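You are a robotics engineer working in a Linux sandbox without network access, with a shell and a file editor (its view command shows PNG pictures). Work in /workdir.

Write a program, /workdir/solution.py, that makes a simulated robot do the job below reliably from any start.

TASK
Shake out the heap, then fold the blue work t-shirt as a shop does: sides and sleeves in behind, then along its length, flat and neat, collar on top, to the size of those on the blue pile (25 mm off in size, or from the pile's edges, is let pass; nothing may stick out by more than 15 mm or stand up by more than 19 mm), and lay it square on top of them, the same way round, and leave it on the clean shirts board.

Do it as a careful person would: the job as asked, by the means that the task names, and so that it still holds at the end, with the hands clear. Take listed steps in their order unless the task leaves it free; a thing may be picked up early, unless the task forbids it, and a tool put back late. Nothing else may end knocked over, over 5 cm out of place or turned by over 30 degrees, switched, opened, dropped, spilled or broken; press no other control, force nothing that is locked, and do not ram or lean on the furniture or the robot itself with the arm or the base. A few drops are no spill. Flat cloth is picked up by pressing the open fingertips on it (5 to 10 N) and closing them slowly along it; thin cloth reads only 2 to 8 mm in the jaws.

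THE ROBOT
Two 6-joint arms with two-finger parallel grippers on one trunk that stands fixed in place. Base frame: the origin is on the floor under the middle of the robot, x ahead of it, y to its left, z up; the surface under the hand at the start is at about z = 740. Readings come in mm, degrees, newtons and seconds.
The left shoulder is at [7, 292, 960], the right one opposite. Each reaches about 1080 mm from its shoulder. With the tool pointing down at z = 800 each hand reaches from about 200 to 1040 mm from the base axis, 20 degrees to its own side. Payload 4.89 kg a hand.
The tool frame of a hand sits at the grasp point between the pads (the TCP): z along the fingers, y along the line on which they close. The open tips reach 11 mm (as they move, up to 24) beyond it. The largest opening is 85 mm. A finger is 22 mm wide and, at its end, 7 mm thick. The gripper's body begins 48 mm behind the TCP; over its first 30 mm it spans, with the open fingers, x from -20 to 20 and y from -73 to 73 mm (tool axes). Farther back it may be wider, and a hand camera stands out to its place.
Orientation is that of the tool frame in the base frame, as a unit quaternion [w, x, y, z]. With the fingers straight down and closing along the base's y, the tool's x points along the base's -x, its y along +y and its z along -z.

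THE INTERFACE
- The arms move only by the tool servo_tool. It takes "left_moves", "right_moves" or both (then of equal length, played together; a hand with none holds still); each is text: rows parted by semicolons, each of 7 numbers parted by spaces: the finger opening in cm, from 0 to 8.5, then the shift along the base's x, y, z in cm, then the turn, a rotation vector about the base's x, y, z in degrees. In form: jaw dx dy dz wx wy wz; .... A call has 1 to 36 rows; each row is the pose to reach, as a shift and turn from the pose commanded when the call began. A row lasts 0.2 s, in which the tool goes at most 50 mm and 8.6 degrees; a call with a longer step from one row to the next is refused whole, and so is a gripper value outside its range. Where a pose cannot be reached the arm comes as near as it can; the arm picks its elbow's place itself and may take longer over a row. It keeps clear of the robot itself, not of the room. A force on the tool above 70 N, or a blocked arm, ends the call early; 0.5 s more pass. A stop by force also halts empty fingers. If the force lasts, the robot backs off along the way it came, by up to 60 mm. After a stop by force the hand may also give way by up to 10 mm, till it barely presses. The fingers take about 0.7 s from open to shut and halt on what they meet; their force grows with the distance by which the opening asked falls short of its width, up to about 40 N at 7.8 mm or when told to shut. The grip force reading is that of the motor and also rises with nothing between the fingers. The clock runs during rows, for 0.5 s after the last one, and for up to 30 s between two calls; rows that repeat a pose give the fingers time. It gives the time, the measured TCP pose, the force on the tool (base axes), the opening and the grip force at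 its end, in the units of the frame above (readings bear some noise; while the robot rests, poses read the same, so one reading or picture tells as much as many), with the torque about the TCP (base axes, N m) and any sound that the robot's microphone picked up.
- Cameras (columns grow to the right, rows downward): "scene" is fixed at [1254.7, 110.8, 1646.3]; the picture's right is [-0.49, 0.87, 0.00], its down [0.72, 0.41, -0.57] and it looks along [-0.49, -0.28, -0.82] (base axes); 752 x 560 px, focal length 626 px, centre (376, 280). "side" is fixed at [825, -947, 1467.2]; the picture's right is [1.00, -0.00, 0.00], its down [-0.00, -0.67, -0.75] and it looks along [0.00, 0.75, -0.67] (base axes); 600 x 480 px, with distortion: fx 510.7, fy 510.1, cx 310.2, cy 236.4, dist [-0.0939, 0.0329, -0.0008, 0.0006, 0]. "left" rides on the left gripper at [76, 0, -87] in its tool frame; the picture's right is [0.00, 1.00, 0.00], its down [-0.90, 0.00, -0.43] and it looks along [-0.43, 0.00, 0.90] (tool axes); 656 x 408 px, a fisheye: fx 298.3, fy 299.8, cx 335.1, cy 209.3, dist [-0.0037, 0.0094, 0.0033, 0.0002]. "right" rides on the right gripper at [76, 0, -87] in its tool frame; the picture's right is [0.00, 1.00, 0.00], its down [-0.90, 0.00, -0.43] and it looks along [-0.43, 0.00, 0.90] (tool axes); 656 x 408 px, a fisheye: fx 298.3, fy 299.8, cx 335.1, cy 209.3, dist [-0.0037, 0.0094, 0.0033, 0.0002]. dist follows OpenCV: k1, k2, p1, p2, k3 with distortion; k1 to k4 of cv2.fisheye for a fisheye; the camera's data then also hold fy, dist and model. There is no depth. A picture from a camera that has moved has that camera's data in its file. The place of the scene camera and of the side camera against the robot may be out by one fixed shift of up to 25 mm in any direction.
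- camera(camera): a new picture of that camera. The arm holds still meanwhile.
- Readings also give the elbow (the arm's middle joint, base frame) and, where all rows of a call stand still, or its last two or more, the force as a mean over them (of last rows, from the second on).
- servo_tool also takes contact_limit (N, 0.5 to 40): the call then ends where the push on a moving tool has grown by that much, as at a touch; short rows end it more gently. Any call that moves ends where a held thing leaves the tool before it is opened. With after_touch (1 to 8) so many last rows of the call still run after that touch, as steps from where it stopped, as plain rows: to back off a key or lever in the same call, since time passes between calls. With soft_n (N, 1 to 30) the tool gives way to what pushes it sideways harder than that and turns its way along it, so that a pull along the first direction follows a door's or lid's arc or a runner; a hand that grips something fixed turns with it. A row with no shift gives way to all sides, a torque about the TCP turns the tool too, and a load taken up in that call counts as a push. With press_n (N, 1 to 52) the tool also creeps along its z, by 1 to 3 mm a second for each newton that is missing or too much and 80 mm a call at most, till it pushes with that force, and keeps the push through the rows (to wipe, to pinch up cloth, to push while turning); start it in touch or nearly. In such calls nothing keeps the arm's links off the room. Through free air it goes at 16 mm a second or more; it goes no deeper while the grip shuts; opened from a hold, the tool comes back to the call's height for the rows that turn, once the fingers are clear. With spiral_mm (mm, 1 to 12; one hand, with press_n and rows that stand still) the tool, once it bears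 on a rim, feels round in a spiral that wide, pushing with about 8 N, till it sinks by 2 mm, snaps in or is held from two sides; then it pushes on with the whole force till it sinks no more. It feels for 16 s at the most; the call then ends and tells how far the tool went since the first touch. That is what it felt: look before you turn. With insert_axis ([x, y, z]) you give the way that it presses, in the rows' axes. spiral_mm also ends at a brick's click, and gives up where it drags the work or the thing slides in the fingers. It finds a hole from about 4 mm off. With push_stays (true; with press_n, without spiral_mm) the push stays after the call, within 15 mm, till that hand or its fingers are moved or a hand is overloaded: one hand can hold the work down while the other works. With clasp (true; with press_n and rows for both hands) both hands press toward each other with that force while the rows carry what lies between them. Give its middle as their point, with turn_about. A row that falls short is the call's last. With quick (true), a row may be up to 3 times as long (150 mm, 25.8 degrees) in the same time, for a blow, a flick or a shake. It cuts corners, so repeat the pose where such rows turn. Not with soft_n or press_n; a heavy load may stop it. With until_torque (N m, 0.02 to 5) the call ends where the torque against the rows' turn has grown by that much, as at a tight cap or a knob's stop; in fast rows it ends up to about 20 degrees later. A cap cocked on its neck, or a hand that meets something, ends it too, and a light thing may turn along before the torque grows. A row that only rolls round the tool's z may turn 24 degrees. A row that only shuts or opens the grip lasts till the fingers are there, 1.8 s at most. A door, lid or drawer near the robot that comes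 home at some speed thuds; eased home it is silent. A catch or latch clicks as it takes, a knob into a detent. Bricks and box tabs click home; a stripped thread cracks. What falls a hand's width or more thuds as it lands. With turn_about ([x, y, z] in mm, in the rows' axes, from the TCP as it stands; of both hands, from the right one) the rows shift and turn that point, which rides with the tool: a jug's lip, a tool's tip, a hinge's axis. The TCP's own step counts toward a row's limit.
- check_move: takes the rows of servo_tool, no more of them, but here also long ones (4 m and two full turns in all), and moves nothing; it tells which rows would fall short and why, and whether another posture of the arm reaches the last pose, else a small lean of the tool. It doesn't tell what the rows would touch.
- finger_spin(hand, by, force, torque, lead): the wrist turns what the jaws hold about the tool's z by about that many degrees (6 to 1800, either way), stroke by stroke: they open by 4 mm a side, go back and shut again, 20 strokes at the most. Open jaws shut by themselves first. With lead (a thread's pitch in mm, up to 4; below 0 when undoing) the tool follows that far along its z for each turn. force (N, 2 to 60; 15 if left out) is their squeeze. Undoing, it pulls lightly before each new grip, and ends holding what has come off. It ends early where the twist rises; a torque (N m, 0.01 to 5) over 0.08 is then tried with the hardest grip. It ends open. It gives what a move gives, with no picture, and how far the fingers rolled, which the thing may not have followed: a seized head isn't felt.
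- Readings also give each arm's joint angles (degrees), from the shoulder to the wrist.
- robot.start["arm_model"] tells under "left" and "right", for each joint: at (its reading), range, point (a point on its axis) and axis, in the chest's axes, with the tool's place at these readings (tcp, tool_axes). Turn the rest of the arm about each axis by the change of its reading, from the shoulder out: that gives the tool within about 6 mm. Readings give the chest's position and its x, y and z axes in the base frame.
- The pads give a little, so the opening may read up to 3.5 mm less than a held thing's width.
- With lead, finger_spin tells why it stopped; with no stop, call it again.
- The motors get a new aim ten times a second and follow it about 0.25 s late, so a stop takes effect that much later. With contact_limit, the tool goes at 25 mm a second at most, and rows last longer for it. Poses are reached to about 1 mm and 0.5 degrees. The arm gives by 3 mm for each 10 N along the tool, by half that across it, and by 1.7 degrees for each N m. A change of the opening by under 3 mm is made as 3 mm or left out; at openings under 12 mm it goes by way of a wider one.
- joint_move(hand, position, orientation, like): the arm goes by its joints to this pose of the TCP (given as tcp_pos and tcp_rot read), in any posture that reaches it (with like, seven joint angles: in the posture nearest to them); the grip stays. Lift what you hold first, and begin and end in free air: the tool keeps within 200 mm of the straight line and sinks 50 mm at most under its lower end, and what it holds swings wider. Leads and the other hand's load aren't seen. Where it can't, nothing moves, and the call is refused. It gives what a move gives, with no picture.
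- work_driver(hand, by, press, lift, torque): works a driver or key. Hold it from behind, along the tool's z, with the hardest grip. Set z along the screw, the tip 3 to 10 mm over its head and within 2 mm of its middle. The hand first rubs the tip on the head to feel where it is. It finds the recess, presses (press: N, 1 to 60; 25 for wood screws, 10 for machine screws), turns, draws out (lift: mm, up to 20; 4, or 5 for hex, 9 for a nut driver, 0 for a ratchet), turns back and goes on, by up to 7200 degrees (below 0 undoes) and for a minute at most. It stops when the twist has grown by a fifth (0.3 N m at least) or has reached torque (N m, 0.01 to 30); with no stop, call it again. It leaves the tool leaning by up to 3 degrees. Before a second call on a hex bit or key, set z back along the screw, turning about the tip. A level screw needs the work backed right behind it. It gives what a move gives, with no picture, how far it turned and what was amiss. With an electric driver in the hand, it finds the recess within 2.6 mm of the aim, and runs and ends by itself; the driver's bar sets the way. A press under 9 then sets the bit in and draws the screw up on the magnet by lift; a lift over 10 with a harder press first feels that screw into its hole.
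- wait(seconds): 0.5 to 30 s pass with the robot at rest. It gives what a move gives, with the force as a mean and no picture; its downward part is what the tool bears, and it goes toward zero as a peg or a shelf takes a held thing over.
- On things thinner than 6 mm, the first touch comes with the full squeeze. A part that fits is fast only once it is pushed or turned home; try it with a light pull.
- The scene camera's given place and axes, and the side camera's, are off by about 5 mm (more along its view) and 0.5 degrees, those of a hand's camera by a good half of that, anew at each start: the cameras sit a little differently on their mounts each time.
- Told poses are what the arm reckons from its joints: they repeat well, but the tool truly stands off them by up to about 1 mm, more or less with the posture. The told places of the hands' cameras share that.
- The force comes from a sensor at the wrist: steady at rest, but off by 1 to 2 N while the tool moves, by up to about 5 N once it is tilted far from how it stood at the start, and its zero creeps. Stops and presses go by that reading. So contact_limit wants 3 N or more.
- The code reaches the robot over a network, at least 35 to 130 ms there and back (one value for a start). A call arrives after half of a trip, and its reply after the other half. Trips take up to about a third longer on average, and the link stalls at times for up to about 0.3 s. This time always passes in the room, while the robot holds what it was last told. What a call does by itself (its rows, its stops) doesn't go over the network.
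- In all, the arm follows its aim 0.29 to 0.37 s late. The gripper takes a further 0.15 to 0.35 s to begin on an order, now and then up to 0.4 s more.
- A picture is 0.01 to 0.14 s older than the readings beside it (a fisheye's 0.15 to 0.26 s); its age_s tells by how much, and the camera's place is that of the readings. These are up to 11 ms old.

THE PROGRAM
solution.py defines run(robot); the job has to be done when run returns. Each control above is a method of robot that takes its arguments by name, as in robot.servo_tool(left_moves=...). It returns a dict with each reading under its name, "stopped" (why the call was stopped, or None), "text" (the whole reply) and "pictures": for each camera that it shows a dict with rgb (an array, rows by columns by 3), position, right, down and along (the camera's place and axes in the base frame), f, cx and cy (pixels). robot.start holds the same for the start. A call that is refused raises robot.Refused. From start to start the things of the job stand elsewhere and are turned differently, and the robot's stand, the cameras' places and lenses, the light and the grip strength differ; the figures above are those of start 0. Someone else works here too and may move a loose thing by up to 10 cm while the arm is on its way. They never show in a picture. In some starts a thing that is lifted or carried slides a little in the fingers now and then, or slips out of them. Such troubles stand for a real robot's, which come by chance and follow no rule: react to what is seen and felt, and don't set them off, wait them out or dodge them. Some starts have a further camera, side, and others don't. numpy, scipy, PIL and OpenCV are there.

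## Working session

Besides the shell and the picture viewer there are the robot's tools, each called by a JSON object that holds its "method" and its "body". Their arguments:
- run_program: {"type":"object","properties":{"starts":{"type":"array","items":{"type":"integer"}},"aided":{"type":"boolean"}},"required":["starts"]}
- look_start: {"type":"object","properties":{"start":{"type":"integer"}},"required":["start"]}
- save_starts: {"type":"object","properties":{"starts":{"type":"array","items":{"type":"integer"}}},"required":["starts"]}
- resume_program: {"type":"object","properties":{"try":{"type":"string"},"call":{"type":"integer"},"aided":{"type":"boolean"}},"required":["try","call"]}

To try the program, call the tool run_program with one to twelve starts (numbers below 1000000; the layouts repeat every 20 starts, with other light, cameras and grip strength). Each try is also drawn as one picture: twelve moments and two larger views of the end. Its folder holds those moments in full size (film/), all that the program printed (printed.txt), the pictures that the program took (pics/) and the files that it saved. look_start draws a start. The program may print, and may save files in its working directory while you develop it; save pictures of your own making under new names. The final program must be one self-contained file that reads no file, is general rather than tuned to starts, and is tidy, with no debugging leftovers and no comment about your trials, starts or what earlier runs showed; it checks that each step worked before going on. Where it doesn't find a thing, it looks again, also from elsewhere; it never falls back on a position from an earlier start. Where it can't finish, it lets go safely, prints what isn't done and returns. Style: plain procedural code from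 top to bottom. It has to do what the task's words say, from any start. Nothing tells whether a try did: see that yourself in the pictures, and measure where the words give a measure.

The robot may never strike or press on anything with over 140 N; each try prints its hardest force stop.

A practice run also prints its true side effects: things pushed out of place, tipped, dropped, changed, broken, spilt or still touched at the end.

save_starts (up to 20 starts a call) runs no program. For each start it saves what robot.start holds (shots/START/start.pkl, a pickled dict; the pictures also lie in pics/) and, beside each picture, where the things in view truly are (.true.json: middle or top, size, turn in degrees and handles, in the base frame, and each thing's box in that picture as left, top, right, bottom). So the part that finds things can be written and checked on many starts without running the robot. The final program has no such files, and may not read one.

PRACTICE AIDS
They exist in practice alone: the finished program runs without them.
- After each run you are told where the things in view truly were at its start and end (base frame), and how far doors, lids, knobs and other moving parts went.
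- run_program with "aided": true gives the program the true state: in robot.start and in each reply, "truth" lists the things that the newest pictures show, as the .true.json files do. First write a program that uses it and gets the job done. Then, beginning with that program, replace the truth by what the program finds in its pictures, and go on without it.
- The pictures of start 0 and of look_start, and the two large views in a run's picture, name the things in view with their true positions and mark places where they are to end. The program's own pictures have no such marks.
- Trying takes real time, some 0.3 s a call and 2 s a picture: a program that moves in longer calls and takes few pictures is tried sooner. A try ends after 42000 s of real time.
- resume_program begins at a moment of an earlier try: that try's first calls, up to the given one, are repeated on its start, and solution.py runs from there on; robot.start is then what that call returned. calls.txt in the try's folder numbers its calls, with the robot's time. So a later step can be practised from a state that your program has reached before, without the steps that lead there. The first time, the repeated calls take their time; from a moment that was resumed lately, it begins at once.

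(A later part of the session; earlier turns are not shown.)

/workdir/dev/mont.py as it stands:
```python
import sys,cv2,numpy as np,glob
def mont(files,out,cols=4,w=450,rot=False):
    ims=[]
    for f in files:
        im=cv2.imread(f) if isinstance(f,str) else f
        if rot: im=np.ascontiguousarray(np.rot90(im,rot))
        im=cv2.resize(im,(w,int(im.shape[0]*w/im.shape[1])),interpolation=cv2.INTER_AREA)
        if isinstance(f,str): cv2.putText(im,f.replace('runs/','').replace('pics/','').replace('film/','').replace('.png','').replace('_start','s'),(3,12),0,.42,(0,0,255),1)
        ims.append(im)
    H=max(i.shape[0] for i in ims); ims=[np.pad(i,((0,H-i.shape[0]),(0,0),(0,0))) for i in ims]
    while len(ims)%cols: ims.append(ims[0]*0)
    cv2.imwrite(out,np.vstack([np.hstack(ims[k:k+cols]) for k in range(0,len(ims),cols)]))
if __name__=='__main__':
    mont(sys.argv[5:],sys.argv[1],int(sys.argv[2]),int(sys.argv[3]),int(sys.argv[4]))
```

```bash
cd /workdir; cat sim/fin.py sim/cfg.py /tmp/t1.py /tmp/t2.py /tmp/k1.py; cat sim/world.py | head -220
```

```text
"""harness: h=setup(...); run program parts directly on my cloth model"""
import sys,os,time; sys.path[:0]=['/workdir/sim','/workdir/dev']
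from world import *; from mont import mont
def setup(tag,layers=1,bend=.8,pile=(745,-240,4),extra='',var={},k=0,**kw):
    d=f'/tmp/w/{tag}_start{k}'; os.system(f'rm -rf {d}'); os.makedirs(d); os.chdir(d)
    W=World(k,layers=layers,bend=bend,**kw); G={}; exec(open('/workdir/dev/prog.py').read()+open('/workdir/dev/dbg.py').read()+(open('/workdir/'+extra).read() if extra else ''),G)
    G['variant']=lambda k:var; S=G['S']; S.robot,S.last=W,W.start; S.jaw={h:85. for h in SIDE}; G['begin'](W)
    S.edge,S.size,S.rim,S.top,S.collar_y=587.,(372.,286.),39.,48.,-55.; S.clear=-90.; setpile(W,G,pile)
    W.ims=[]; G['peek']=lambda *c:W.ims.append(np.hstack([i[:308,108:412] for i in W.shots(kinds='fs')]))
    G['move'](75,left=[G['over_table'](500)],right=[G['over_table'](100)])
    return W,G,S
def setpile(W,G,pile):
    a=np.radians(pile[2]); W.board=[pile[0]+8*np.cos(a),pile[1]+8*np.sin(a),pile[2]]; G['S'].pile=G['SimpleNamespace'](middle=np.array(pile[:2],float),yaw=pile[2],length=372,width=286)
def heights(W,middle,yaw,floor,half=(260,200)):
    c=W.c; a=np.radians(yaw); l=(c.x[:,:2]-middle)@np.array([[np.cos(a),-np.sin(a)],[np.sin(a),np.cos(a)]]); w,h=half[1],half[0]
    P=v4(np.c_[(half[1]-l[:,1])/2,(half[0]-l[:,0])/2,2000-c.x[:,2]]); zb=np.full((h,w),1e5,np.float32); out=aligned((h*w,4)); idb=np.full(h*w,-1,np.int32)
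    raster(P,v4(c.uv),c.T,len(c.T),zb,out,idb,w,h); H=np.where(zb<1e4,2000-zb-floor,np.nan); m=~np.isnan(H)
    im=cv2.applyColorMap(np.uint8(np.clip(np.nan_to_num(H)/40,0,1)*255),cv2.COLORMAP_JET); im[~m]=255
    return l,H,cv2.resize(im,None,fx=2,fy=2,interpolation=cv2.INTER_NEAREST)
def score(W,S,name=''):
    l,H,im=heights(W,S.pile.middle,S.pile.yaw,788); cv2.rectangle(im,(200-143,260-186),(200+143,260+186),(0,0,0),1)
    rows=[H[(260-a)//2] for a in(140,70,0,-70,-140)]; ed=[(200-2*np.where(~np.isnan(r))[0][[0,-1]]).tolist() if (~np.isnan(r)).any() else None for r in rows]
    print(name,'along',l[:,0].min().round(),l[:,0].max().round(),'across',l[:,1].min().round(),l[:,1].max().round(),ed,'top',round(np.nanmax(H)),'median',round(np.nanmedian(H)),'mean z',W.c.x[:,2].mean().round(1),flush=True)
    a=np.radians(S.pile.yaw); top=W.draw(view((*S.pile.middle,1788),(*S.pile.middle,788),f=1000,w=400,h=520,up=(np.cos(a),np.sin(a),0)))[:,:,::-1]
    W.ims.append(np.hstack([top,im])); return l,H
def strip(W,name=''):
    c=W.c; mid=np.array([c.at(0,13)[0],c.at(0,13)[1]+330]); l,H,im=heights(W,mid,-90,740,(400,200))
    ed=[(200-2*np.where(~np.isnan(r))[0][[-1,0]]).tolist() for r in[H[(400-343+a)//2] for a in(60,170,280,372,500,660)] if (~np.isnan(r)).any()]
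    print(name,'strip',mid.round(),ed,'top',round(np.nanmax(H)),'median',round(np.nanmedian(H)),'mean z',W.c.x[:,2].mean().round(1),'T',np.round(W.truth()[0]['own_corners']).astype(int).tolist(),flush=True)
    under=W.draw(view((*mid,-260),(*mid,740),f=1000,w=800,h=400,up=(-1,0,0)))if 0 else 0
    W.ims.append(np.ascontiguousarray(np.rot90(im,-1)))
def save(W,name,cols=4,w=480): mont(W.ims,f'/workdir/v/{name}.png',cols,w)
CFG={'a':dict(bend=.4,comp=.02,h=3.),'b':dict(bend=.4,comp=.005,h=3.),'c':dict(bend=.3,comp=.03,h=3.,cell=16),'d':dict(bend=.15,comp=.01,h=3.,ks=80.),'e':dict(layers=2,bend=.2,comp=.01,h=3.)}
import sys; sys.path.insert(0,'/workdir/sim'); from fin import *; from cfg import CFG
n=sys.argv[1]; t0=time.time(); W,G,S=setup(f't{n}',pile=(900,-400,0),**CFG[n]); vec=G['vec']
W.c.flat((860,-45),90); W.still=0; W.wait(.5)
G['fold_sides']((vec(860-143,-45+33+18),90),(vec(860-143,-45+670),-90)); W.wait(1); strip(W,f'{n} {time.time()-t0:.0f}s')
np.save(f'/workdir/sim/strip_{n}.npy',W.c.x); save(W,f't{n}',2,600)
import sys; sys.path.insert(0,'/workdir/sim'); from fin import *; from cfg import CFG
tag,kind=sys.argv[1:3]; var=eval(sys.argv[3]); n=var.get('cfg','a'); t0=time.time()
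W,G,S=setup(tag,pile={'C':(735,-160,4),'A':(735,-245,4),'R':(735,-245,4),'D':(715,-118,90)}[kind],extra='dev/c2.py' if kind=='R' else 'dev/c1.py',var=var,**CFG[n]); vec=G['vec']
W.c.x[:]=np.load(f'/workdir/sim/strip_{n}.npy'); W.c.x[:,1]+=75*(kind=='C')
if kind=='D':
    W.c.x[:,1]=740-W.c.x[:,1]; W.c.x[:,0]-=W.c.at(0,13)[0]-725; W.c.boxes[0]=((985,0,690),0,(400,900,50),.6)
    W.ims=[]; G['peek']=lambda *c:W.ims.append(np.hstack([W.draw(v)[:,:,::-1] for v in (view((725,150,2400),(725,150,740),f=760,w=560,h=240,up=(1,0,0)),view((-900,150,1000),(725,150,780),f=760,w=560,h=240))]))
if var.get('free',kind=='D'): G['REACH']=3000.
W.catch=var.get('catch',9); W.still=0; W.wait(.3); x,y=W.c.at(0,13)[:2]-(0,13 if kind!='D' else -13)
if kind=='C': g=var.get('g',115); d=var.get('d',55); G['fold_c']([vec(x+g,y+d),vec(x-g,y+d)],0,d)
elif kind=='D': g=135-var.get('inset',45); G['fold_d']([vec(x+g,y-372),vec(x-g,y-372)],0)
elif kind=='R':
    W.tell=1; G['peek']=lambda *c:W.ims.append(np.hstack([W.draw(v)[:,:,::-1] for v in (view((300,y+372,800),(725,y+372,770),f=900,w=560,h=300),view((x,y+372,300),(x,y+372,740),f=500,w=560,h=300,up=(1,0,0)) if 0 else view((x-300,y+772,1100),(x,y+372,740),f=800,w=560,h=300))]))
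    G['fold_onto_pile']([vec(x+135,y+372),vec(x-135,y+372)],0)
else: g=135-var.get('inset',45); G['fold_onto_pile']([vec(x+g,y+372),vec(x-g,y+372)],0)
W.wait(.6); score(W,S,f'{tag} {var} {time.time()-t0:.0f}s'); np.save(f'/tmp/w/{tag}.npy',W.c.x); cv2.imwrite(f'/tmp/w/{tag}_end.png',W.ims[-1]); save(W,tag,2,900)
import sys; sys.path[:0]=['/workdir/dev']
G={}; exec(open('/workdir/dev/prog.py').read(),G); globals().update(G)
print('R pinch: tilt needed (az 0 / az 20 / az 35)')
for x in (605,620,635,650):
    row=[]
    for y in (320,350,380,400,420):
        t=[]
        for az in (0,20,35):
            try: w=pinch_spot('right',36,vec(x,y),az); t.append(round(np.hypot(*w[4:6])))
            except Setback: t.append(99)
        row.append((y,t))
    print(x,row)
print('L end: lean needed at tip height 70 / 110')
for x in (770,790,810,830,850):
    row=[]
    for y in (-300,-330,-360,-390):
        t=[]
        for h in (70,110):
            w=spot(x,y,h); o=unit(w[:2]-BASE['left'][:2])
            try: t.append(round(needed_lean('left',w,o,70)))
            except Setback: t.append(99)
        row.append((y,t))
    print(x,row)
"""stand-in robot with my cloth model and a plain renderer"""
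import sys; sys.path[:0]=['/workdir/sim','/workdir/dev']
from cloth import *; from mock import *; from geo import project
import json
TEX=np.zeros((700,800),np.uint8); cv2.putText(TEX,'CHAIR REPAIRS',(310,305),0,.8,255,3); cv2.polylines(TEX,[np.array([[425,150],[420,215],[375,215],[400,215],[400,255],[370,268],[400,255],[430,268]])],0,255,9)
RIB=np.zeros((700,800),np.uint8); cv2.ellipse(RIB,(400,0),(78,72),0,0,180,255,3); cv2.ellipse(RIB,(400,0),(98,92),0,0,180,255,2)
SEAM=np.zeros((700,800),np.uint8)
for g in(1,-1): cv2.line(SEAM,(400+g*208,65),(400+g*237,272),255,2)
def rays(p):
    h,w=p['rgb'].shape[:2]; u,v=np.meshgrid((np.arange(w)-p['cx'])/p['f'],(np.arange(h)-p['cy'])/p.get('fy',p['f']))
    if p.get('model')=='fisheye':
        r=np.hypot(u,v)+1e-9; t=r.copy(); k=p['dist']
        for _ in range(4): q=t*t; t=r/(1+q*(k[0]+q*(k[1]+q*(k[2]+q*k[3]))))
        u,v,z=u/r*np.sin(t),v/r*np.sin(t),np.cos(t)
    else: z=np.ones_like(u)
    d=u[...,None]*p['right']+v[...,None]*p['down']+z[...,None]*p['along']; return d/np.linalg.norm(d,axis=2,keepdims=True)
def view(eye,at,w=480,h=400,f=520,up=(0,0,1)):
    a=np.subtract(at,eye)*1.; a/=np.linalg.norm(a); r=np.cross(a,up); r/=np.linalg.norm(r)
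    return dict(rgb=np.zeros((h,w,3)),position=np.array(eye,float),along=a,right=r,down=np.cross(a,r),f=f,cx=w/2,cy=h/2)
PILE=np.array([(-186,-143),(153,-143),(186,-78),(173,0),(186,78),(153,143),(-186,143)],np.float32)
class World(Mock):
    def __init__(s,k,**kw):
        s.c=Cloth(**kw); s.c.flat((900,0),90); s.grip={h:[] for h in SIDE}; s.F={h:np.zeros(3) for h in SIDE}; s.film=[]; s.every=0; s.still=0; s.all_layers=True
        th=[t for f in('scene','side') for t in(json.load(open(f'/workdir/shots/{k}/pics/000_{f}.true.json'))['things'] if f in pickle.load(open(f'/workdir/shots/{k}/start.pkl','rb'))['pictures'] else [])]
        b=[t for t in th if 'board' in t['name']][0]; s.board=[*b['top'][:2],(b['yaw']+180)%180-90]
        super().__init__(k); s.q={h:s.p[h].copy() for h in SIDE}; s.Q=copy.deepcopy(s.R); s.ww=dict(s.w); s.hist=[]; s.tf=0
    def truth(s):
        c=s.c; P=c.x[:,:3]
        return [dict(name='blue work t-shirt',centre=P.mean(0).tolist(),top_z=int(P[:,2].max()),lies_open=0,neck=c.at(0,13).tolist(),own_corners=[c.at(*p).tolist() for p in[(237,688),(-237,688),(-347,160),(347,160)]])]
    def width(s,h): return max(s.ww[h],3.) if s.grip[h] else s.ww[h]
    def reply(s,*a,**k):
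        r=super().reply(*a,**k)
        for h in SIDE: r[h+'_wrist_force']=list(s.F[h]); r[h+'_finger_force']=38. if s.w[h]<1 else 0.
        return r
    def take(s,h,press=True):
        P,R,w=s.q[h],s.Q[h],s.ww[h]; out=[]; tip=P+R[:,2]*(24.2-57+np.sqrt(57**2-(w/2-5)**2)); floor=740
        a=np.radians(s.board[2]); d=tip[:2]-s.board[:2]
        if abs(d@(np.cos(a),np.sin(a)))<186 and abs(d@(-np.sin(a),np.cos(a)))<143: floor=788
        if press and tip[2]<floor+22:
            for e in(8,-8):
                for f in(0,.8,-.8):
                    o=tip+R[:,1]*f*w/2+R[:,0]*e; o[2]=floor+45; hits=s.c.ray(o,np.array([0,0,-1.]),0,46)[:getattr(s,'catch',9)]
                    for j,(t,i,b) in enumerate(hits):
                        up=s.c.h*(len(hits)-j-.5); out.append([i,b,None,np.array([e,np.sign(f)*(up+3),20-(w*.36+up if f==0 else 0)]),5000 if f==0 else 60])
        else:
            for e in(8,-8):
                for z in(18,0):
                    hits=s.c.ray(P+R[:,0]*e+R[:,2]*z,R[:,1],-w/2,w/2)
                    for j,(t,i,b) in enumerate(hits): out.append([i,b,None,np.array([e,(j-(len(hits)-1)/2)*s.c.h,z]),5000])
        for g in out: g[2]=R.T@(np.array(g[1])@s.c.x[s.c.T[g[0]],:3]-P)
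        if getattr(s,'tell',0): print('take',h,press,sorted({tuple(np.round(np.array(g[1])@s.c.uv[s.c.T[g[0]]],-1).astype(int).tolist()) for g in out}))
        s.grip[h]=out; s.w0=getattr(s,'w0',{}); s.w0[h]=w
    def step(s,dt,kw):
        c=s.c; n=round(dt/.003); x,y,a=s.board; c.boxes=c.boxes[:2]+[((x,y,729),a,(198,153,20),.5),((x-8*np.cos(np.radians(a)),y-8*np.sin(np.radians(a)),748),a,(190,147,40),c.mu)]
        p0,R0,_=s.prev; rv={h:Rot.from_matrix(s.R[h]@R0[h].T).as_rotvec() for h in SIDE}; F={h:0 for h in SIDE}
        for i0 in range(0,n,5):
            m=min(5,n-i0); u=(i0+m)/n; Gi=[];Gw=[];A=[];B=[];own=[]
            def spots(h):
                f=min(1,s.ww[h]/s.w0[h]); f=np.array([f,f,1-np.sqrt(1-f*f)]); return np.array([s.q[h]+s.Q[h]@(g[2]*f+g[3]*(1-f)) for g in s.grip[h]])
            for h in SIDE:
                if s.w[h]<s.ww[h]-1 and not s.grip[h] and (s.w[h]<12 or kw.get('press_n')) and s.ww[h]>12: s.take(h,bool(kw.get('press_n')))
                if s.w[h]>12 and s.w[h]>s.ww[h] and s.grip[h] and s.ww[h]>8: s.grip[h]=[]; s.still=0
                if s.grip[h]: A+=list(spots(h))
                k=1-np.exp(-m*.003/.09); s.q[h]=s.q[h]+k*(p0[h]+u*(s.p[h]-p0[h])-s.q[h]); aim=cv2.Rodrigues(rv[h]*u)[0]@R0[h]
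                s.Q[h]=cv2.Rodrigues(cv2.Rodrigues(aim@s.Q[h].T)[0]*k)[0]@s.Q[h]; s.ww[h]+=np.clip(s.w[h]-s.ww[h],-(60 if s.grip[h] else 120)*m*.003,120*m*.003)
                if s.grip[h]: B+=list(spots(h)); Gi+=[c.T[g[0]] for g in s.grip[h]]; Gw+=[(*g[1],g[4]/c.m) for g in s.grip[h]]; own+=[h]*len(s.grip[h])
            Gv=(np.array(B)-A)/(m*.003) if A else np.zeros((0,3))
            if abs(Gv).max(initial=0)>1 or np.percentile(abs(c.v),99)>12: s.still=0
            s.still+=m*.003
            if s.still<.4:
                a=(i32(Gi).reshape(-1,3),v4(np.reshape(Gw,(-1,4))),v4(np.reshape(A,(-1,3))),v4(Gv))
                for _ in range(m): f=c.step(*a)
                for h in SIDE: s.F[h]=s.F[h]*.8+.2*f[[o==h for o in own]].sum(0) if own else np.zeros(3)
        if s.every and s.t-s.tf>=s.every-.01: s.tf=s.t; s.film.append((s.t,c.x.copy(),copy.deepcopy(s.q),copy.deepcopy(s.Q),list(s.board)))
    def draw(s,p,frame=None,tint=True):
        c=s.c; _,x,q,Q,board=frame or (0,c.x,s.q,s.Q,s.board); d=rays(p); o=p['position']; H,Wd=d.shape[:2]; im=np.zeros((H,Wd,3),np.float32); im[:]=(190,200,205); zb=np.full((H,Wd),1e5,np.float32)
        def plane(ax,v,col,inside=lambda P:True):
            t=(v-o[ax])/(d[...,ax]+1e-12); m=(t>0)&(t<zb)&inside(o+t[...,None]*d); im[m]=col; zb[m]=t[m]
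        plane(2,0,(32,38,62)); plane(0,1400,(195,210,220)); plane(2,740,(150,155,150),lambda P:(abs(P[...,0]-985)<400)&(abs(P[...,1])<760))
        a=np.radians(board[2]); M=np.array([[np.cos(a),-np.sin(a)],[np.sin(a),np.cos(a)]])
        plane(2,749,(215,170,110),lambda P:(abs((P[...,:2]-board[:2])@M)<(195,150)).all(-1))
        def pile(P):
            l=(P[...,:2]-board[:2])@M+(8,0); v=abs(l[...,1]); return (l[...,0]>-186)&(v<143)&(l[...,0]<np.interp(v,[0,78,143],[173,186,153]))
        for z in(755,766,777): plane(2,z,(25,45,80),pile)
        plane(2,788,(84,116,150),pile)
        uv,ok=project(p,x[:,:3]); P=v4(np.c_[uv,np.where(ok,np.linalg.norm(x[:,:3]-o,axis=1),0)]); N=np.zeros((c.n,3)); tn=np.cross(x[c.T[:,1],:3]-x[c.T[:,0],:3],x[c.T[:,2],:3]-x[c.T[:,0],:3])
        for k in range(3): np.add.at(N,c.T[:,k],tn)
        N/=np.linalg.norm(N,axis=1,keepdims=True)+1e-9; out=aligned((H*Wd,4)); idb=np.full(H*Wd,-1,np.int32); z0=zb.copy()
        raster(P,v4(np.c_[c.uv,abs(N@(.3,.35,.887))]),c.T,len(c.T),zb,out,idb,Wd,H); m=idb>=0; A=out[m]; front=idb[m]%2==0
        col=np.where(front[:,None]|(not tint),(84,116,150),(60,135,130)); ij=(np.clip(A[:,1],0,699).astype(int),np.clip(400-A[:,0],0,799).astype(int))
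        outer=front&(c.layer[idb[m]//2]==0); col[outer&(TEX[ij]>0)]=235; col[(outer&(RIB[ij]>0))|(SEAM[ij]>0)]=(45,75,115); im.reshape(-1,3)[m]=col*(.55+.5*A[:,2:3])*(1 if tint or p['along'][2]<-.3 else .6)
        if tint: u=out[:,:2].reshape(H,Wd,2); im[((cv2.dilate(u,np.ones((2,2)))-cv2.erode(u,np.ones((2,2)))).max(2)>22)&m.reshape(H,Wd)]*=.5
        im=np.clip(im,0,255).astype(np.uint8)
        for h in SIDE:
            for g in(1,-1):
                w=(s.ww[h] if frame is None else 4)/2+4; e,ok=project(p,[q[h]+Q[h]@(0,g*w,20),q[h]+Q[h]@(0,g*(w+8),-48)])
                if ok.all(): cv2.line(im,*[tuple(v) for v in e.astype(int).tolist()],(25,25,25),int(np.clip(12*p['f']/np.linalg.norm(q[h]-o),2,40)))
        return im
    def servo_tool(s,**kw):
        if not kw.get('turn_about'): return super().servo_tool(**kw)
        r=np.array([r.split() for r in kw['left_moves'].split(';')],float); piv=s.p['right']+kw['turn_about']; a=np.radians(s.board[2]); l=np.array([-np.sin(a),np.cos(a),0])
        p0={h:s.p[h]-l*((s.p[h]+24*s.R[h][:,2]-[*s.board[:2],0])@l-SIDE[h]*161) for h in SIDE}; print('clasp gaps',[round(float((s.p[h]-p0[h])@l*SIDE[h]),1) for h in SIDE]); out={}
        for h in SIDE: out[h+'_moves']='; '.join(' '.join(map(str,(0,*(piv+10*q[1:4]+Rot.from_rotvec(q[4:],degrees=True).apply(p0[h]-piv)-s.p[h])/10,*q[4:]))) for q in r)
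        on=np.median(s.c.x[:,2])>775; st=s.step; s.step=lambda *a:None; Mock.servo_tool(s,**out); del s.step; s.q=copy.deepcopy(s.p); s.Q=copy.deepcopy(s.R)
        M=Rot.from_rotvec(r[-1,4:],degrees=True); s.board=[*(piv+10*r[-1,1:4]+M.apply([*s.board[:2],piv[2]]-piv))[:2],s.board[2]+r[-1,6]]
        if on: s.c.x[:,:3]=piv+10*r[-1,1:4]+M.apply(s.c.x[:,:3]-piv)
        return s.reply()
    def camera(s,camera):
        s.n+=1; p=dict(s.start['pictures'][camera])
        if camera in SIDE:
            R=s.Q[camera]; p.update(position=s.q[camera]+R@(76,0,-87),right=R[:,1],down=R@(-.903,0,-.43),along=R@(-.43,0,.903))
        p['rgb']=cv2.GaussianBlur(s.draw(p,tint=False),(0,0),.8); return {k:v for k,v in s.reply(pics={camera:p}).items() if k in('pictures','text','stopped','truth')}
    def shots(s,frame=None,kinds='tf'):
        V={'t':view((850,200,2400),(850,200,740),f=760,w=520,h=340,up=(1,0,0)),'f':view((-1200,200,1500),(650,200,1100),f=760,w=520,h=340),'s':view((750,2300,1250),(750,200,1000),f=1000,w=520,h=340),'p':view((760,-245,2000),(760,-245,788),f=900,w=520,h=340,up=(0,1,0))}
        return [s.draw(V[k],frame)[:,:,::-1].copy() for k in kinds]
def f_(p): return p['f']
```

View /workdir/start0/pics/000_scene.png

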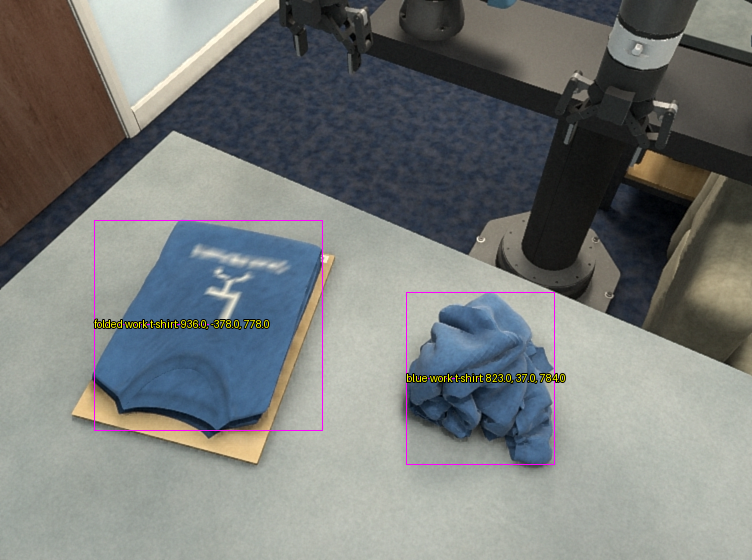

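```bash
cd /workdir/runs/011_start115; ls . pics; cut -c1-260 log.txt | sed -n '95,190p'
```

```text
.:
calls.txt
film
film.png
log.txt
map01_002.png
map02_006.png
map03_006.png
map04_006.png
map05_006.png
map06_006.png
map07_009.png
map16_047.png
map21_071.png
map22_082.png
map23_093.png
map24_103.png
map25_107.png
pics
printed.txt
solution.py
tip08_016.png
tip09_018.png
tip10_020.png
tip11_022.png
tip12_031.png
tip13_033.png
tip14_035.png
tip15_037.png
tip17_055.png
tip18_057.png
tip19_059.png
tip20_061.png

pics:
000_left.json
000_left.png
000_right.json
000_right.png
000_scene.json
000_scene.png
000_side.json
000_side.png
002_right.json
002_right.png
004_right.json
004_right.png
007_right.json
007_right.png
009_left.json
009_left.png
010_right.json
010_right.png
020_right.json
020_right.png
022_right.json
022_right.png
024_right.json
024_right.png
027_right.json
027_right.png
029_right.json
029_right.png
039_left.json
039_left.png
041_left.json
041_left.png
044_left.json
044_left.png
046_left.json
046_left.png
048_left.json
048_left.png
054_scene.json
054_scene.png
059_right.json
059_right.png
071_left.json
071_left.png
073_left.json
073_left.png
075_left.json
075_left.png
077_left.json
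077_left.png
080_left.json
080_left.png
085_scene.json
085_scene.png
090_right.json
090_right.png
096_scene.json
096_scene.png
097_side.json
097_side.png
102_left.json
102_left.png
103_right.json
103_right.png
109_scene.json
109_scene.png
110_side.json
110_side.png
115_left.json
115_left.png
116_right.json
116_right.png
121_scene.json
121_scene.png
122_side.json
122_side.png
127_left.json
127_left.png
128_right.json
128_right.png
129_scene.json
129_scene.png
130_side.json
130_side.png
132_right.json
132_right.png
 59 photo left
         T [[649,-174,1156],[687,1,923],[659,-163,1001],[632,-112,1660],[603,-85,1328]] 0.09 1692.0
 60 [ 4183s t=100.1] shake_out>take_diagonal>take_lowest wait l:[576,5,258,-35,74,-52] F[0.9,-1.1,-1.0] w85.2 g0 r:[645,-100,930,45,59,33] F[1.6,-0.2,-2.9] w4.1 g20
 61 photo left
         T [[648,-174,1157],[688,1,923],[660,-163,1001],[631,-112,1660],[604,-86,1328]] 0.09 1692.0
      ends [[755.0, -35.0, 932.0], [754.0, -36.0, 935.0]]
      end [685.  -9. 931.] share 0.74
 62 [ 4263s t=101.8] take_diagonal>take_lowest>move  l:[701,-20,214,-35,74,-52] F[0.3,-0.4,-0.7] w85.2 g0 r:[645,-100,930,45,59,33] F[1.8,-1.1,-3.0] w4.1 g20
 63 photo left
         T [[648,-173,1157],[688,1,924],[660,-163,1001],[631,-113,1660],[604,-86,1328]] 0.09 1692.0
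 64 [ 4445s t=105.7] take_diagonal>take_lowest>work_jaws  l:[701,-20,214,-35,74,-52] F[0.7,-0.9,-1.0] w2.4 g33 r:[645,-100,930,45,59,33] F[1.8,-0.5,-3.3] w4.1 g20
      length 722
 65 [ 4667s t=109.7] shake_out>lay_diagonal>move {'quick': True} l:[625,606,540,-90,0,0] F[0.1,-0.7,-0.4] w2.4 g33 r:[625,-90,541,90,0,0] F[-0.4,0.4,-0.6] w3.6 g20
 66 [ 4755s t=111.8] shake_out>lay_diagonal>shake {'quick': True} l:[625,606,541,-90,0,0] F[0.1,-1.0,-0.3] w2.4 g33 r:[625,-89,541,90,0,0] F[-0.2,0.3,-0.2] w3.6 g20
 67 photo scene
         T [[596,372,958],[641,628,1291],[636,384,788],[625,-105,1293],[639,44,943]] 0.18 1326.0
 68 [ 4941s t=115.9] shake_out>lay_diagonal>move  l:[990,607,45,-90,8,2] F[0.1,0.2,0.1] w2.4 g33 r:[990,-91,45,90,16,6] F[0.3,-0.4,-1.3] w3.6 g20
 69 [ 5032s t=118.0] shake_out>lay_diagonal>let_go  l:[990,607,45,-90,8,2] F[0.2,-0.3,0.4] w2.4 g33 r:[978,-95,87,90,16,6] F[0.2,-0.5,-0.4] w39.6 g0
 70 [ 5148s t=120.6] shake_out>see_shirt>move {'quick': True} l:[990,607,45,-90,8,1] F[0.1,0.1,0.1] w2.4 g33 r:[604,131,441,0,20,0] F[0.2,-0.4,-0.7] w85.2 g0
 71 photo right
         T [[696,366,748],[1004,628,798],[637,383,741],[972,-119,758],[681,39,742]] 0.6 831.0
      collar [671.  24.  43.] error 1.38
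 72 [ 5270s t=123.2] shake_out>pinch>move {'quick': True} l:[990,607,45,-90,8,1] F[0.0,-0.2,-0.1] w2.4 g33 r:[622,238,3,43,0,0] F[-1.1,-1.1,3.7] w36.4 g0
 73 [ 5773s t=132.6] shake_out>pinch>work_jaws {'press_n': 7} l:[990,607,45,-90,8,1] F[0.4,0.1,-0.1] w2.4 g33 r:[623,238,4,43,0,0] F[2.3,-1.4,6.7] w7.1 g4
 74 [ 5937s t=135.9] spread_face_up>lay_from_side>move {'quick': True} l:[585,560,590,-90,0,0] F[0.2,-0.7,-0.8] w2.4 g33 r:[585,16,586,90,8,7] F[0.1,0.5,-1.2] w3.2 g32
 75 [ 6043s t=138.0] spread_face_up>lay_from_side>shake {'quick': True} l:[585,560,590,-90,0,0] F[-0.2,-1.1,-0.2] w2.4 g33 r:[584,15,586,90,8,7] F[0.2,-0.3,-1.5] w3.2 g33
 76 photo scene
         T [[585,600,948],[601,583,1340],[571,53,1193],[620,91,793],[590,-55,1132]] 0.14 1375.0
 77 photo side
         T [[584,600,948],[601,583,1340],[571,54,1194],[620,91,793],[588,-55,1132]] 0.14 1375.0
 78 [ 6341s t=143.6] spread_face_up>lay_from_side>move  l:[1064,560,30,-90,23,3] F[0.1,-0.6,-0.3] w2.4 g33 r:[1015,15,30,90,32,14] F[0.8,-0.2,-1.3] w3.2 g33
 79 [ 6472s t=145.6] spread_face_up>lay_from_side>let_go  l:[1047,558,70,-90,24,3] F[0.3,0.1,-0.5] w40.5 g0 r:[992,4,67,90,32,14] F[0.7,-1.0,-1.6] w40.5 g0
 80 [ 6505s t=148.3] spread_face_up>see_shirt>move {'quick': True} l:[605,500,441,0,20,0] F[0.0,0.0,-0.1] w85.2 g0 r:[604,30,441,0,20,0] F[0.2,-1.2,-1.2] w85.2 g0
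 81 photo left
         T [[724,636,742],[1067,586,749],[913,60,748],[574,113,679],[864,-51,742]] 0.79 780.0
 82 photo right
         T [[724,636,742],[1067,586,749],[913,60,748],[574,113,679],[864,-51,742]] 0.79 780.0
      collar [864. -69.  85.] error 1.49
      hem corner [732. 635.] [732. 637.] hem -12 side -101 from collar 718 flaw 13
 83 [ 6541s t=151.0] spread_face_up>pinch>move {'quick': True} l:[748,612,3,-90,0,0] F[0.0,-0.1,1.2] w36.4 g0 r:[681,14,3,85,0,0] F[-0.9,-0.7,0.4] w36.4 g0
 84 [ 6840s t=157.2] spread_face_up>pinch>work_jaws {'press_n': 7} l:[749,612,3,-90,0,0] F[0.0,1.3,7.8] w3.6 g33 r:[682,14,2,85,0,0] F[0.3,0.1,7.5] w3.2 g31
 85 [ 7043s t=160.9] spread_face_up>lay_from_side>move {'quick': True} l:[585,621,586,-90,0,0] F[-0.6,-0.3,0.1] w3.6 g33 r:[585,15,585,90,8,7] F[0.1,0.1,-0.2] w2.7 g31
 86 [ 7156s t=163.9] spread_face_up>lay_from_side>shake {'quick': True} l:[584,621,586,-90,0,0] F[0.4,-0.6,-0.6] w3.6 g33 r:[585,15,586,90,8,7] F[-0.3,-0.2,-1.3] w2.7 g31
 87 photo scene
         T [[575,647,1322],[595,629,886],[610,94,783],[563,87,1175],[591,-28,1141]] 0.11 1343.0
 88 photo side
         T [[575,647,1322],[595,629,886],[610,93,783],[563,87,1175],[591,-29,1141]] 0.11 1343.0
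 89 [ 7428s t=169.4] spread_face_up>lay_from_side>move  l:[1064,620,30,-90,26,5] F[0.6,0.4,-0.6] w3.6 g32 r:[1014,15,29,90,32,15] F[0.8,-0.2,-1.4] w2.7 g30
 90 [ 7513s t=171.8] spread_face_up>lay_from_side>let_go  l:[1045,616,70,-90,27,5] F[0.6,0.1,-0.3] w40.5 g0 r:[991,4,66,90,32,15] F[0.6,-1.1,-1.5] w40.0 g0
 91 [ 7520s t=174.5] spread_face_up>see_shirt>move {'quick': True} l:[604,500,440,0,20,0] F[0.5,0.3,-0.3] w85.2 g0 r:[604,30,441,0,20,0] F[0.6,0.1,-0.6] w84.8 g0
 92 photo left
         T [[1052,641,748],[656,659,744],[581,123,663],[900,100,747],[864,-23,742]] 0.85 764.0
 93 photo right
         T [[1052,641,748],[656,659,744],[581,123,663],[900,100,747],[864,-23,742]] 0.85 764.0
      collar [859. -41.  88.] error 1.7
      hem corner [662. 658.] [660. 659.] hem -6 side -93 from collar 727 flaw 18
      g span 626
 94 [ 7551s t=177.2] fold_sides>pinch>move {'quick': True} l:[754,632,3,-95,0,0] F[0.5,0.0,1.1] w36.4 g0 r:[718,10,3,88,0,0] F[-0.1,-0.8,0.3] w36.0 g0
 95 [ 7787s t=183.6] fold_sides>pinch>work_jaws {'press_n': 7} l:[755,632,3,-95,0,0] F[0.3,0.9,7.7] w3.2 g33 r:[719,10,3,88,0,0] F[-0.3,-0.1,7.8] w3.2 g33
 96 [ 7902s t=187.5] fold_sides>move {'quick': True} l:[684,617,526,-90,0,0] F[0.1,-0.7,-0.3] w3.2 g33 r:[684,-8,526,90,9,6] F[0.3,-0.2,-0.5] w3.2 g32
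 97 photo scene
         T [[705,640,907],[688,628,1181],[667,78,1059],[734,106,786],[689,-30,1133]] 0.12 1279.0
 98 photo side
         T [[706,640,907],[688,629,1181],[667,78,1059],[733,106,786],[689,-30,1133]] 0.12 1279.0
 99 [ 8066s t=193.4] fold_sides>move  l:[627,618,16,-90,45,0] F[1.6,-0.4,-0.2] w2.4 g33 r:[627,-8,16,90,45,0] F[1.6,-1.0,-1.1] w3.2 g32
100 [ 8112s t=195.4] fold_sides>let_go  l:[595,618,48,-90,45,0] F[1.0,-0.3,-0.8] w24.5 g0 r:[596,-8,48,90,45,0] F[1.4,-1.2,-1.5] w24.0 g0
101 [ 8118s t=197.7] measure_strip>see_shirt>move {'quick': True} l:[604,459,440,0,20,0] F[0.2,0.3,0.1] w84.8 g0 r:[605,140,440,0,20,0] F[0.3,-0.3,-0.2] w84.8 g0
102 photo left
         T [[846,635,742],[706,634,743],[818,80,749],[728,113,741],[763,-30,742]] 0.52 766.0
103 photo right
         T [[846,635,742],[706,634,743],[818,80,749],[728,113,741],[763,-30,742]] 0.52 766.0
      collar [759. -49.  90.] error 2.35
      strip near [144, 144, 142, 143, 140, 141, 143, 141, 142, 142, 142, 143, 143, 143, 144, 144, 144, 145, 145, 145, 133, 133, 134, 137, 137, 137, 140, 140, 141, 141, 144, 144, 147, 147, 148, 150, 151] far [-131, -133, -133, -135, -135, -135, -134, -136, -136
104 photo scene
         T [[846,635,742],[706,634,743],[818,80,749],[728,113,741],[763,-30,742]] 0.52 766.0
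105 photo side
         T [[846,635,742],[706,634,743],[818,80,749],[728,113,741],[763,-30,742]] 0.52 766.0
106 [ 8135s t=200.7] look_at_pile>over_pile>move {'quick': True} l:[605,401,440,0,20,0] F[0.3,0.0,-0.1] w84.8 g0 r:[836,-337,400,90,0,0] F[-1.0,-1.0,1.4] w84.8 g0
107 photo right
         T [[846,635,742],[706,634,743],[818,80,749],[728,113,741],[763,-30,742]] 0.52 766.0
      pile 38.771608580872815 [ 855.2 -351.3] 11.1 371 284
      shift [ 731. -236.] 4 105 {'left': 0.0, 'right': 0.0}
108 [ 8147s t=204.0] bring_board>shift_board>move {'quick': True} l:[718,-199,60,-79,1,-7] F[0.4,0.0,0.8] w0.0 g24 r:[786,-544,60,101,-1,7] F[-0.3,-0.7,0.5] w0.0 g25
109 [ 8156s t=207.0] bring_board>shift_board {'contact_limit': 8} l:[717,-199,2,-79,1,-7] F[0.0,-0.3,0.3] w0.0 g25 r:[786,-544,2,101,-1,7] F[0.2,-0.3,0.7] w0.0 g26
110 [ 8166s t=209.6] bring_board>shift_board {'press_n': 13, 'clasp': True} l:[721,-214,3,-79,1,-6] F[-4.6,13.5,2.4] w0.0 g23 r:[784,-529,3,101,-1,6] F[3.8,-13.0,0.4] w0.0 g22
111 [ 8183s t=212.5] bring_board>shift_board {'turn_about': [71.32746168756648, 180.20530927096655, 0.0]} l:[614,-84,2,-86,0,-6] F[-2.3,10.6,3.9] w0.0 g23 r:[637,-405,3,94,0,6] F[1.3,-15.0,1.3] w0.0 g23
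112 [ 8189s t=214.1] bring_board>shift_board>move  l:[613,-73,152,-86,0,-7] F[-0.4,-0.4,0.2] w0.0 g24 r:[637,-414,152,94,0,7] F[-1.0,-0.4,-0.2] w0.0 g26
113 [ 8196s t=216.9] look_at_pile>over_pile>move {'quick': True} l:[605,400,440,0,20,0] F[0.5,0.4,0.0] w85.2 g0 r:[711,-226,400,90,0,0] F[-0.4,-1.5,1.3] w84.8 g0
      time limit
      end 12:17:07 cpu 6.8
```

```bash
cd /workdir/runs/011_start115; python3 ../../dev/mont.py /workdir/v/m.png 3 640 0 pics/109_scene.png pics/110_side.png pics/115_left.png pics/116_right.png pics/121_scene.png pics/122_side.png pics/127_left.png pics/128_right.png pics/130_side.png
```

```text
(no output)
```

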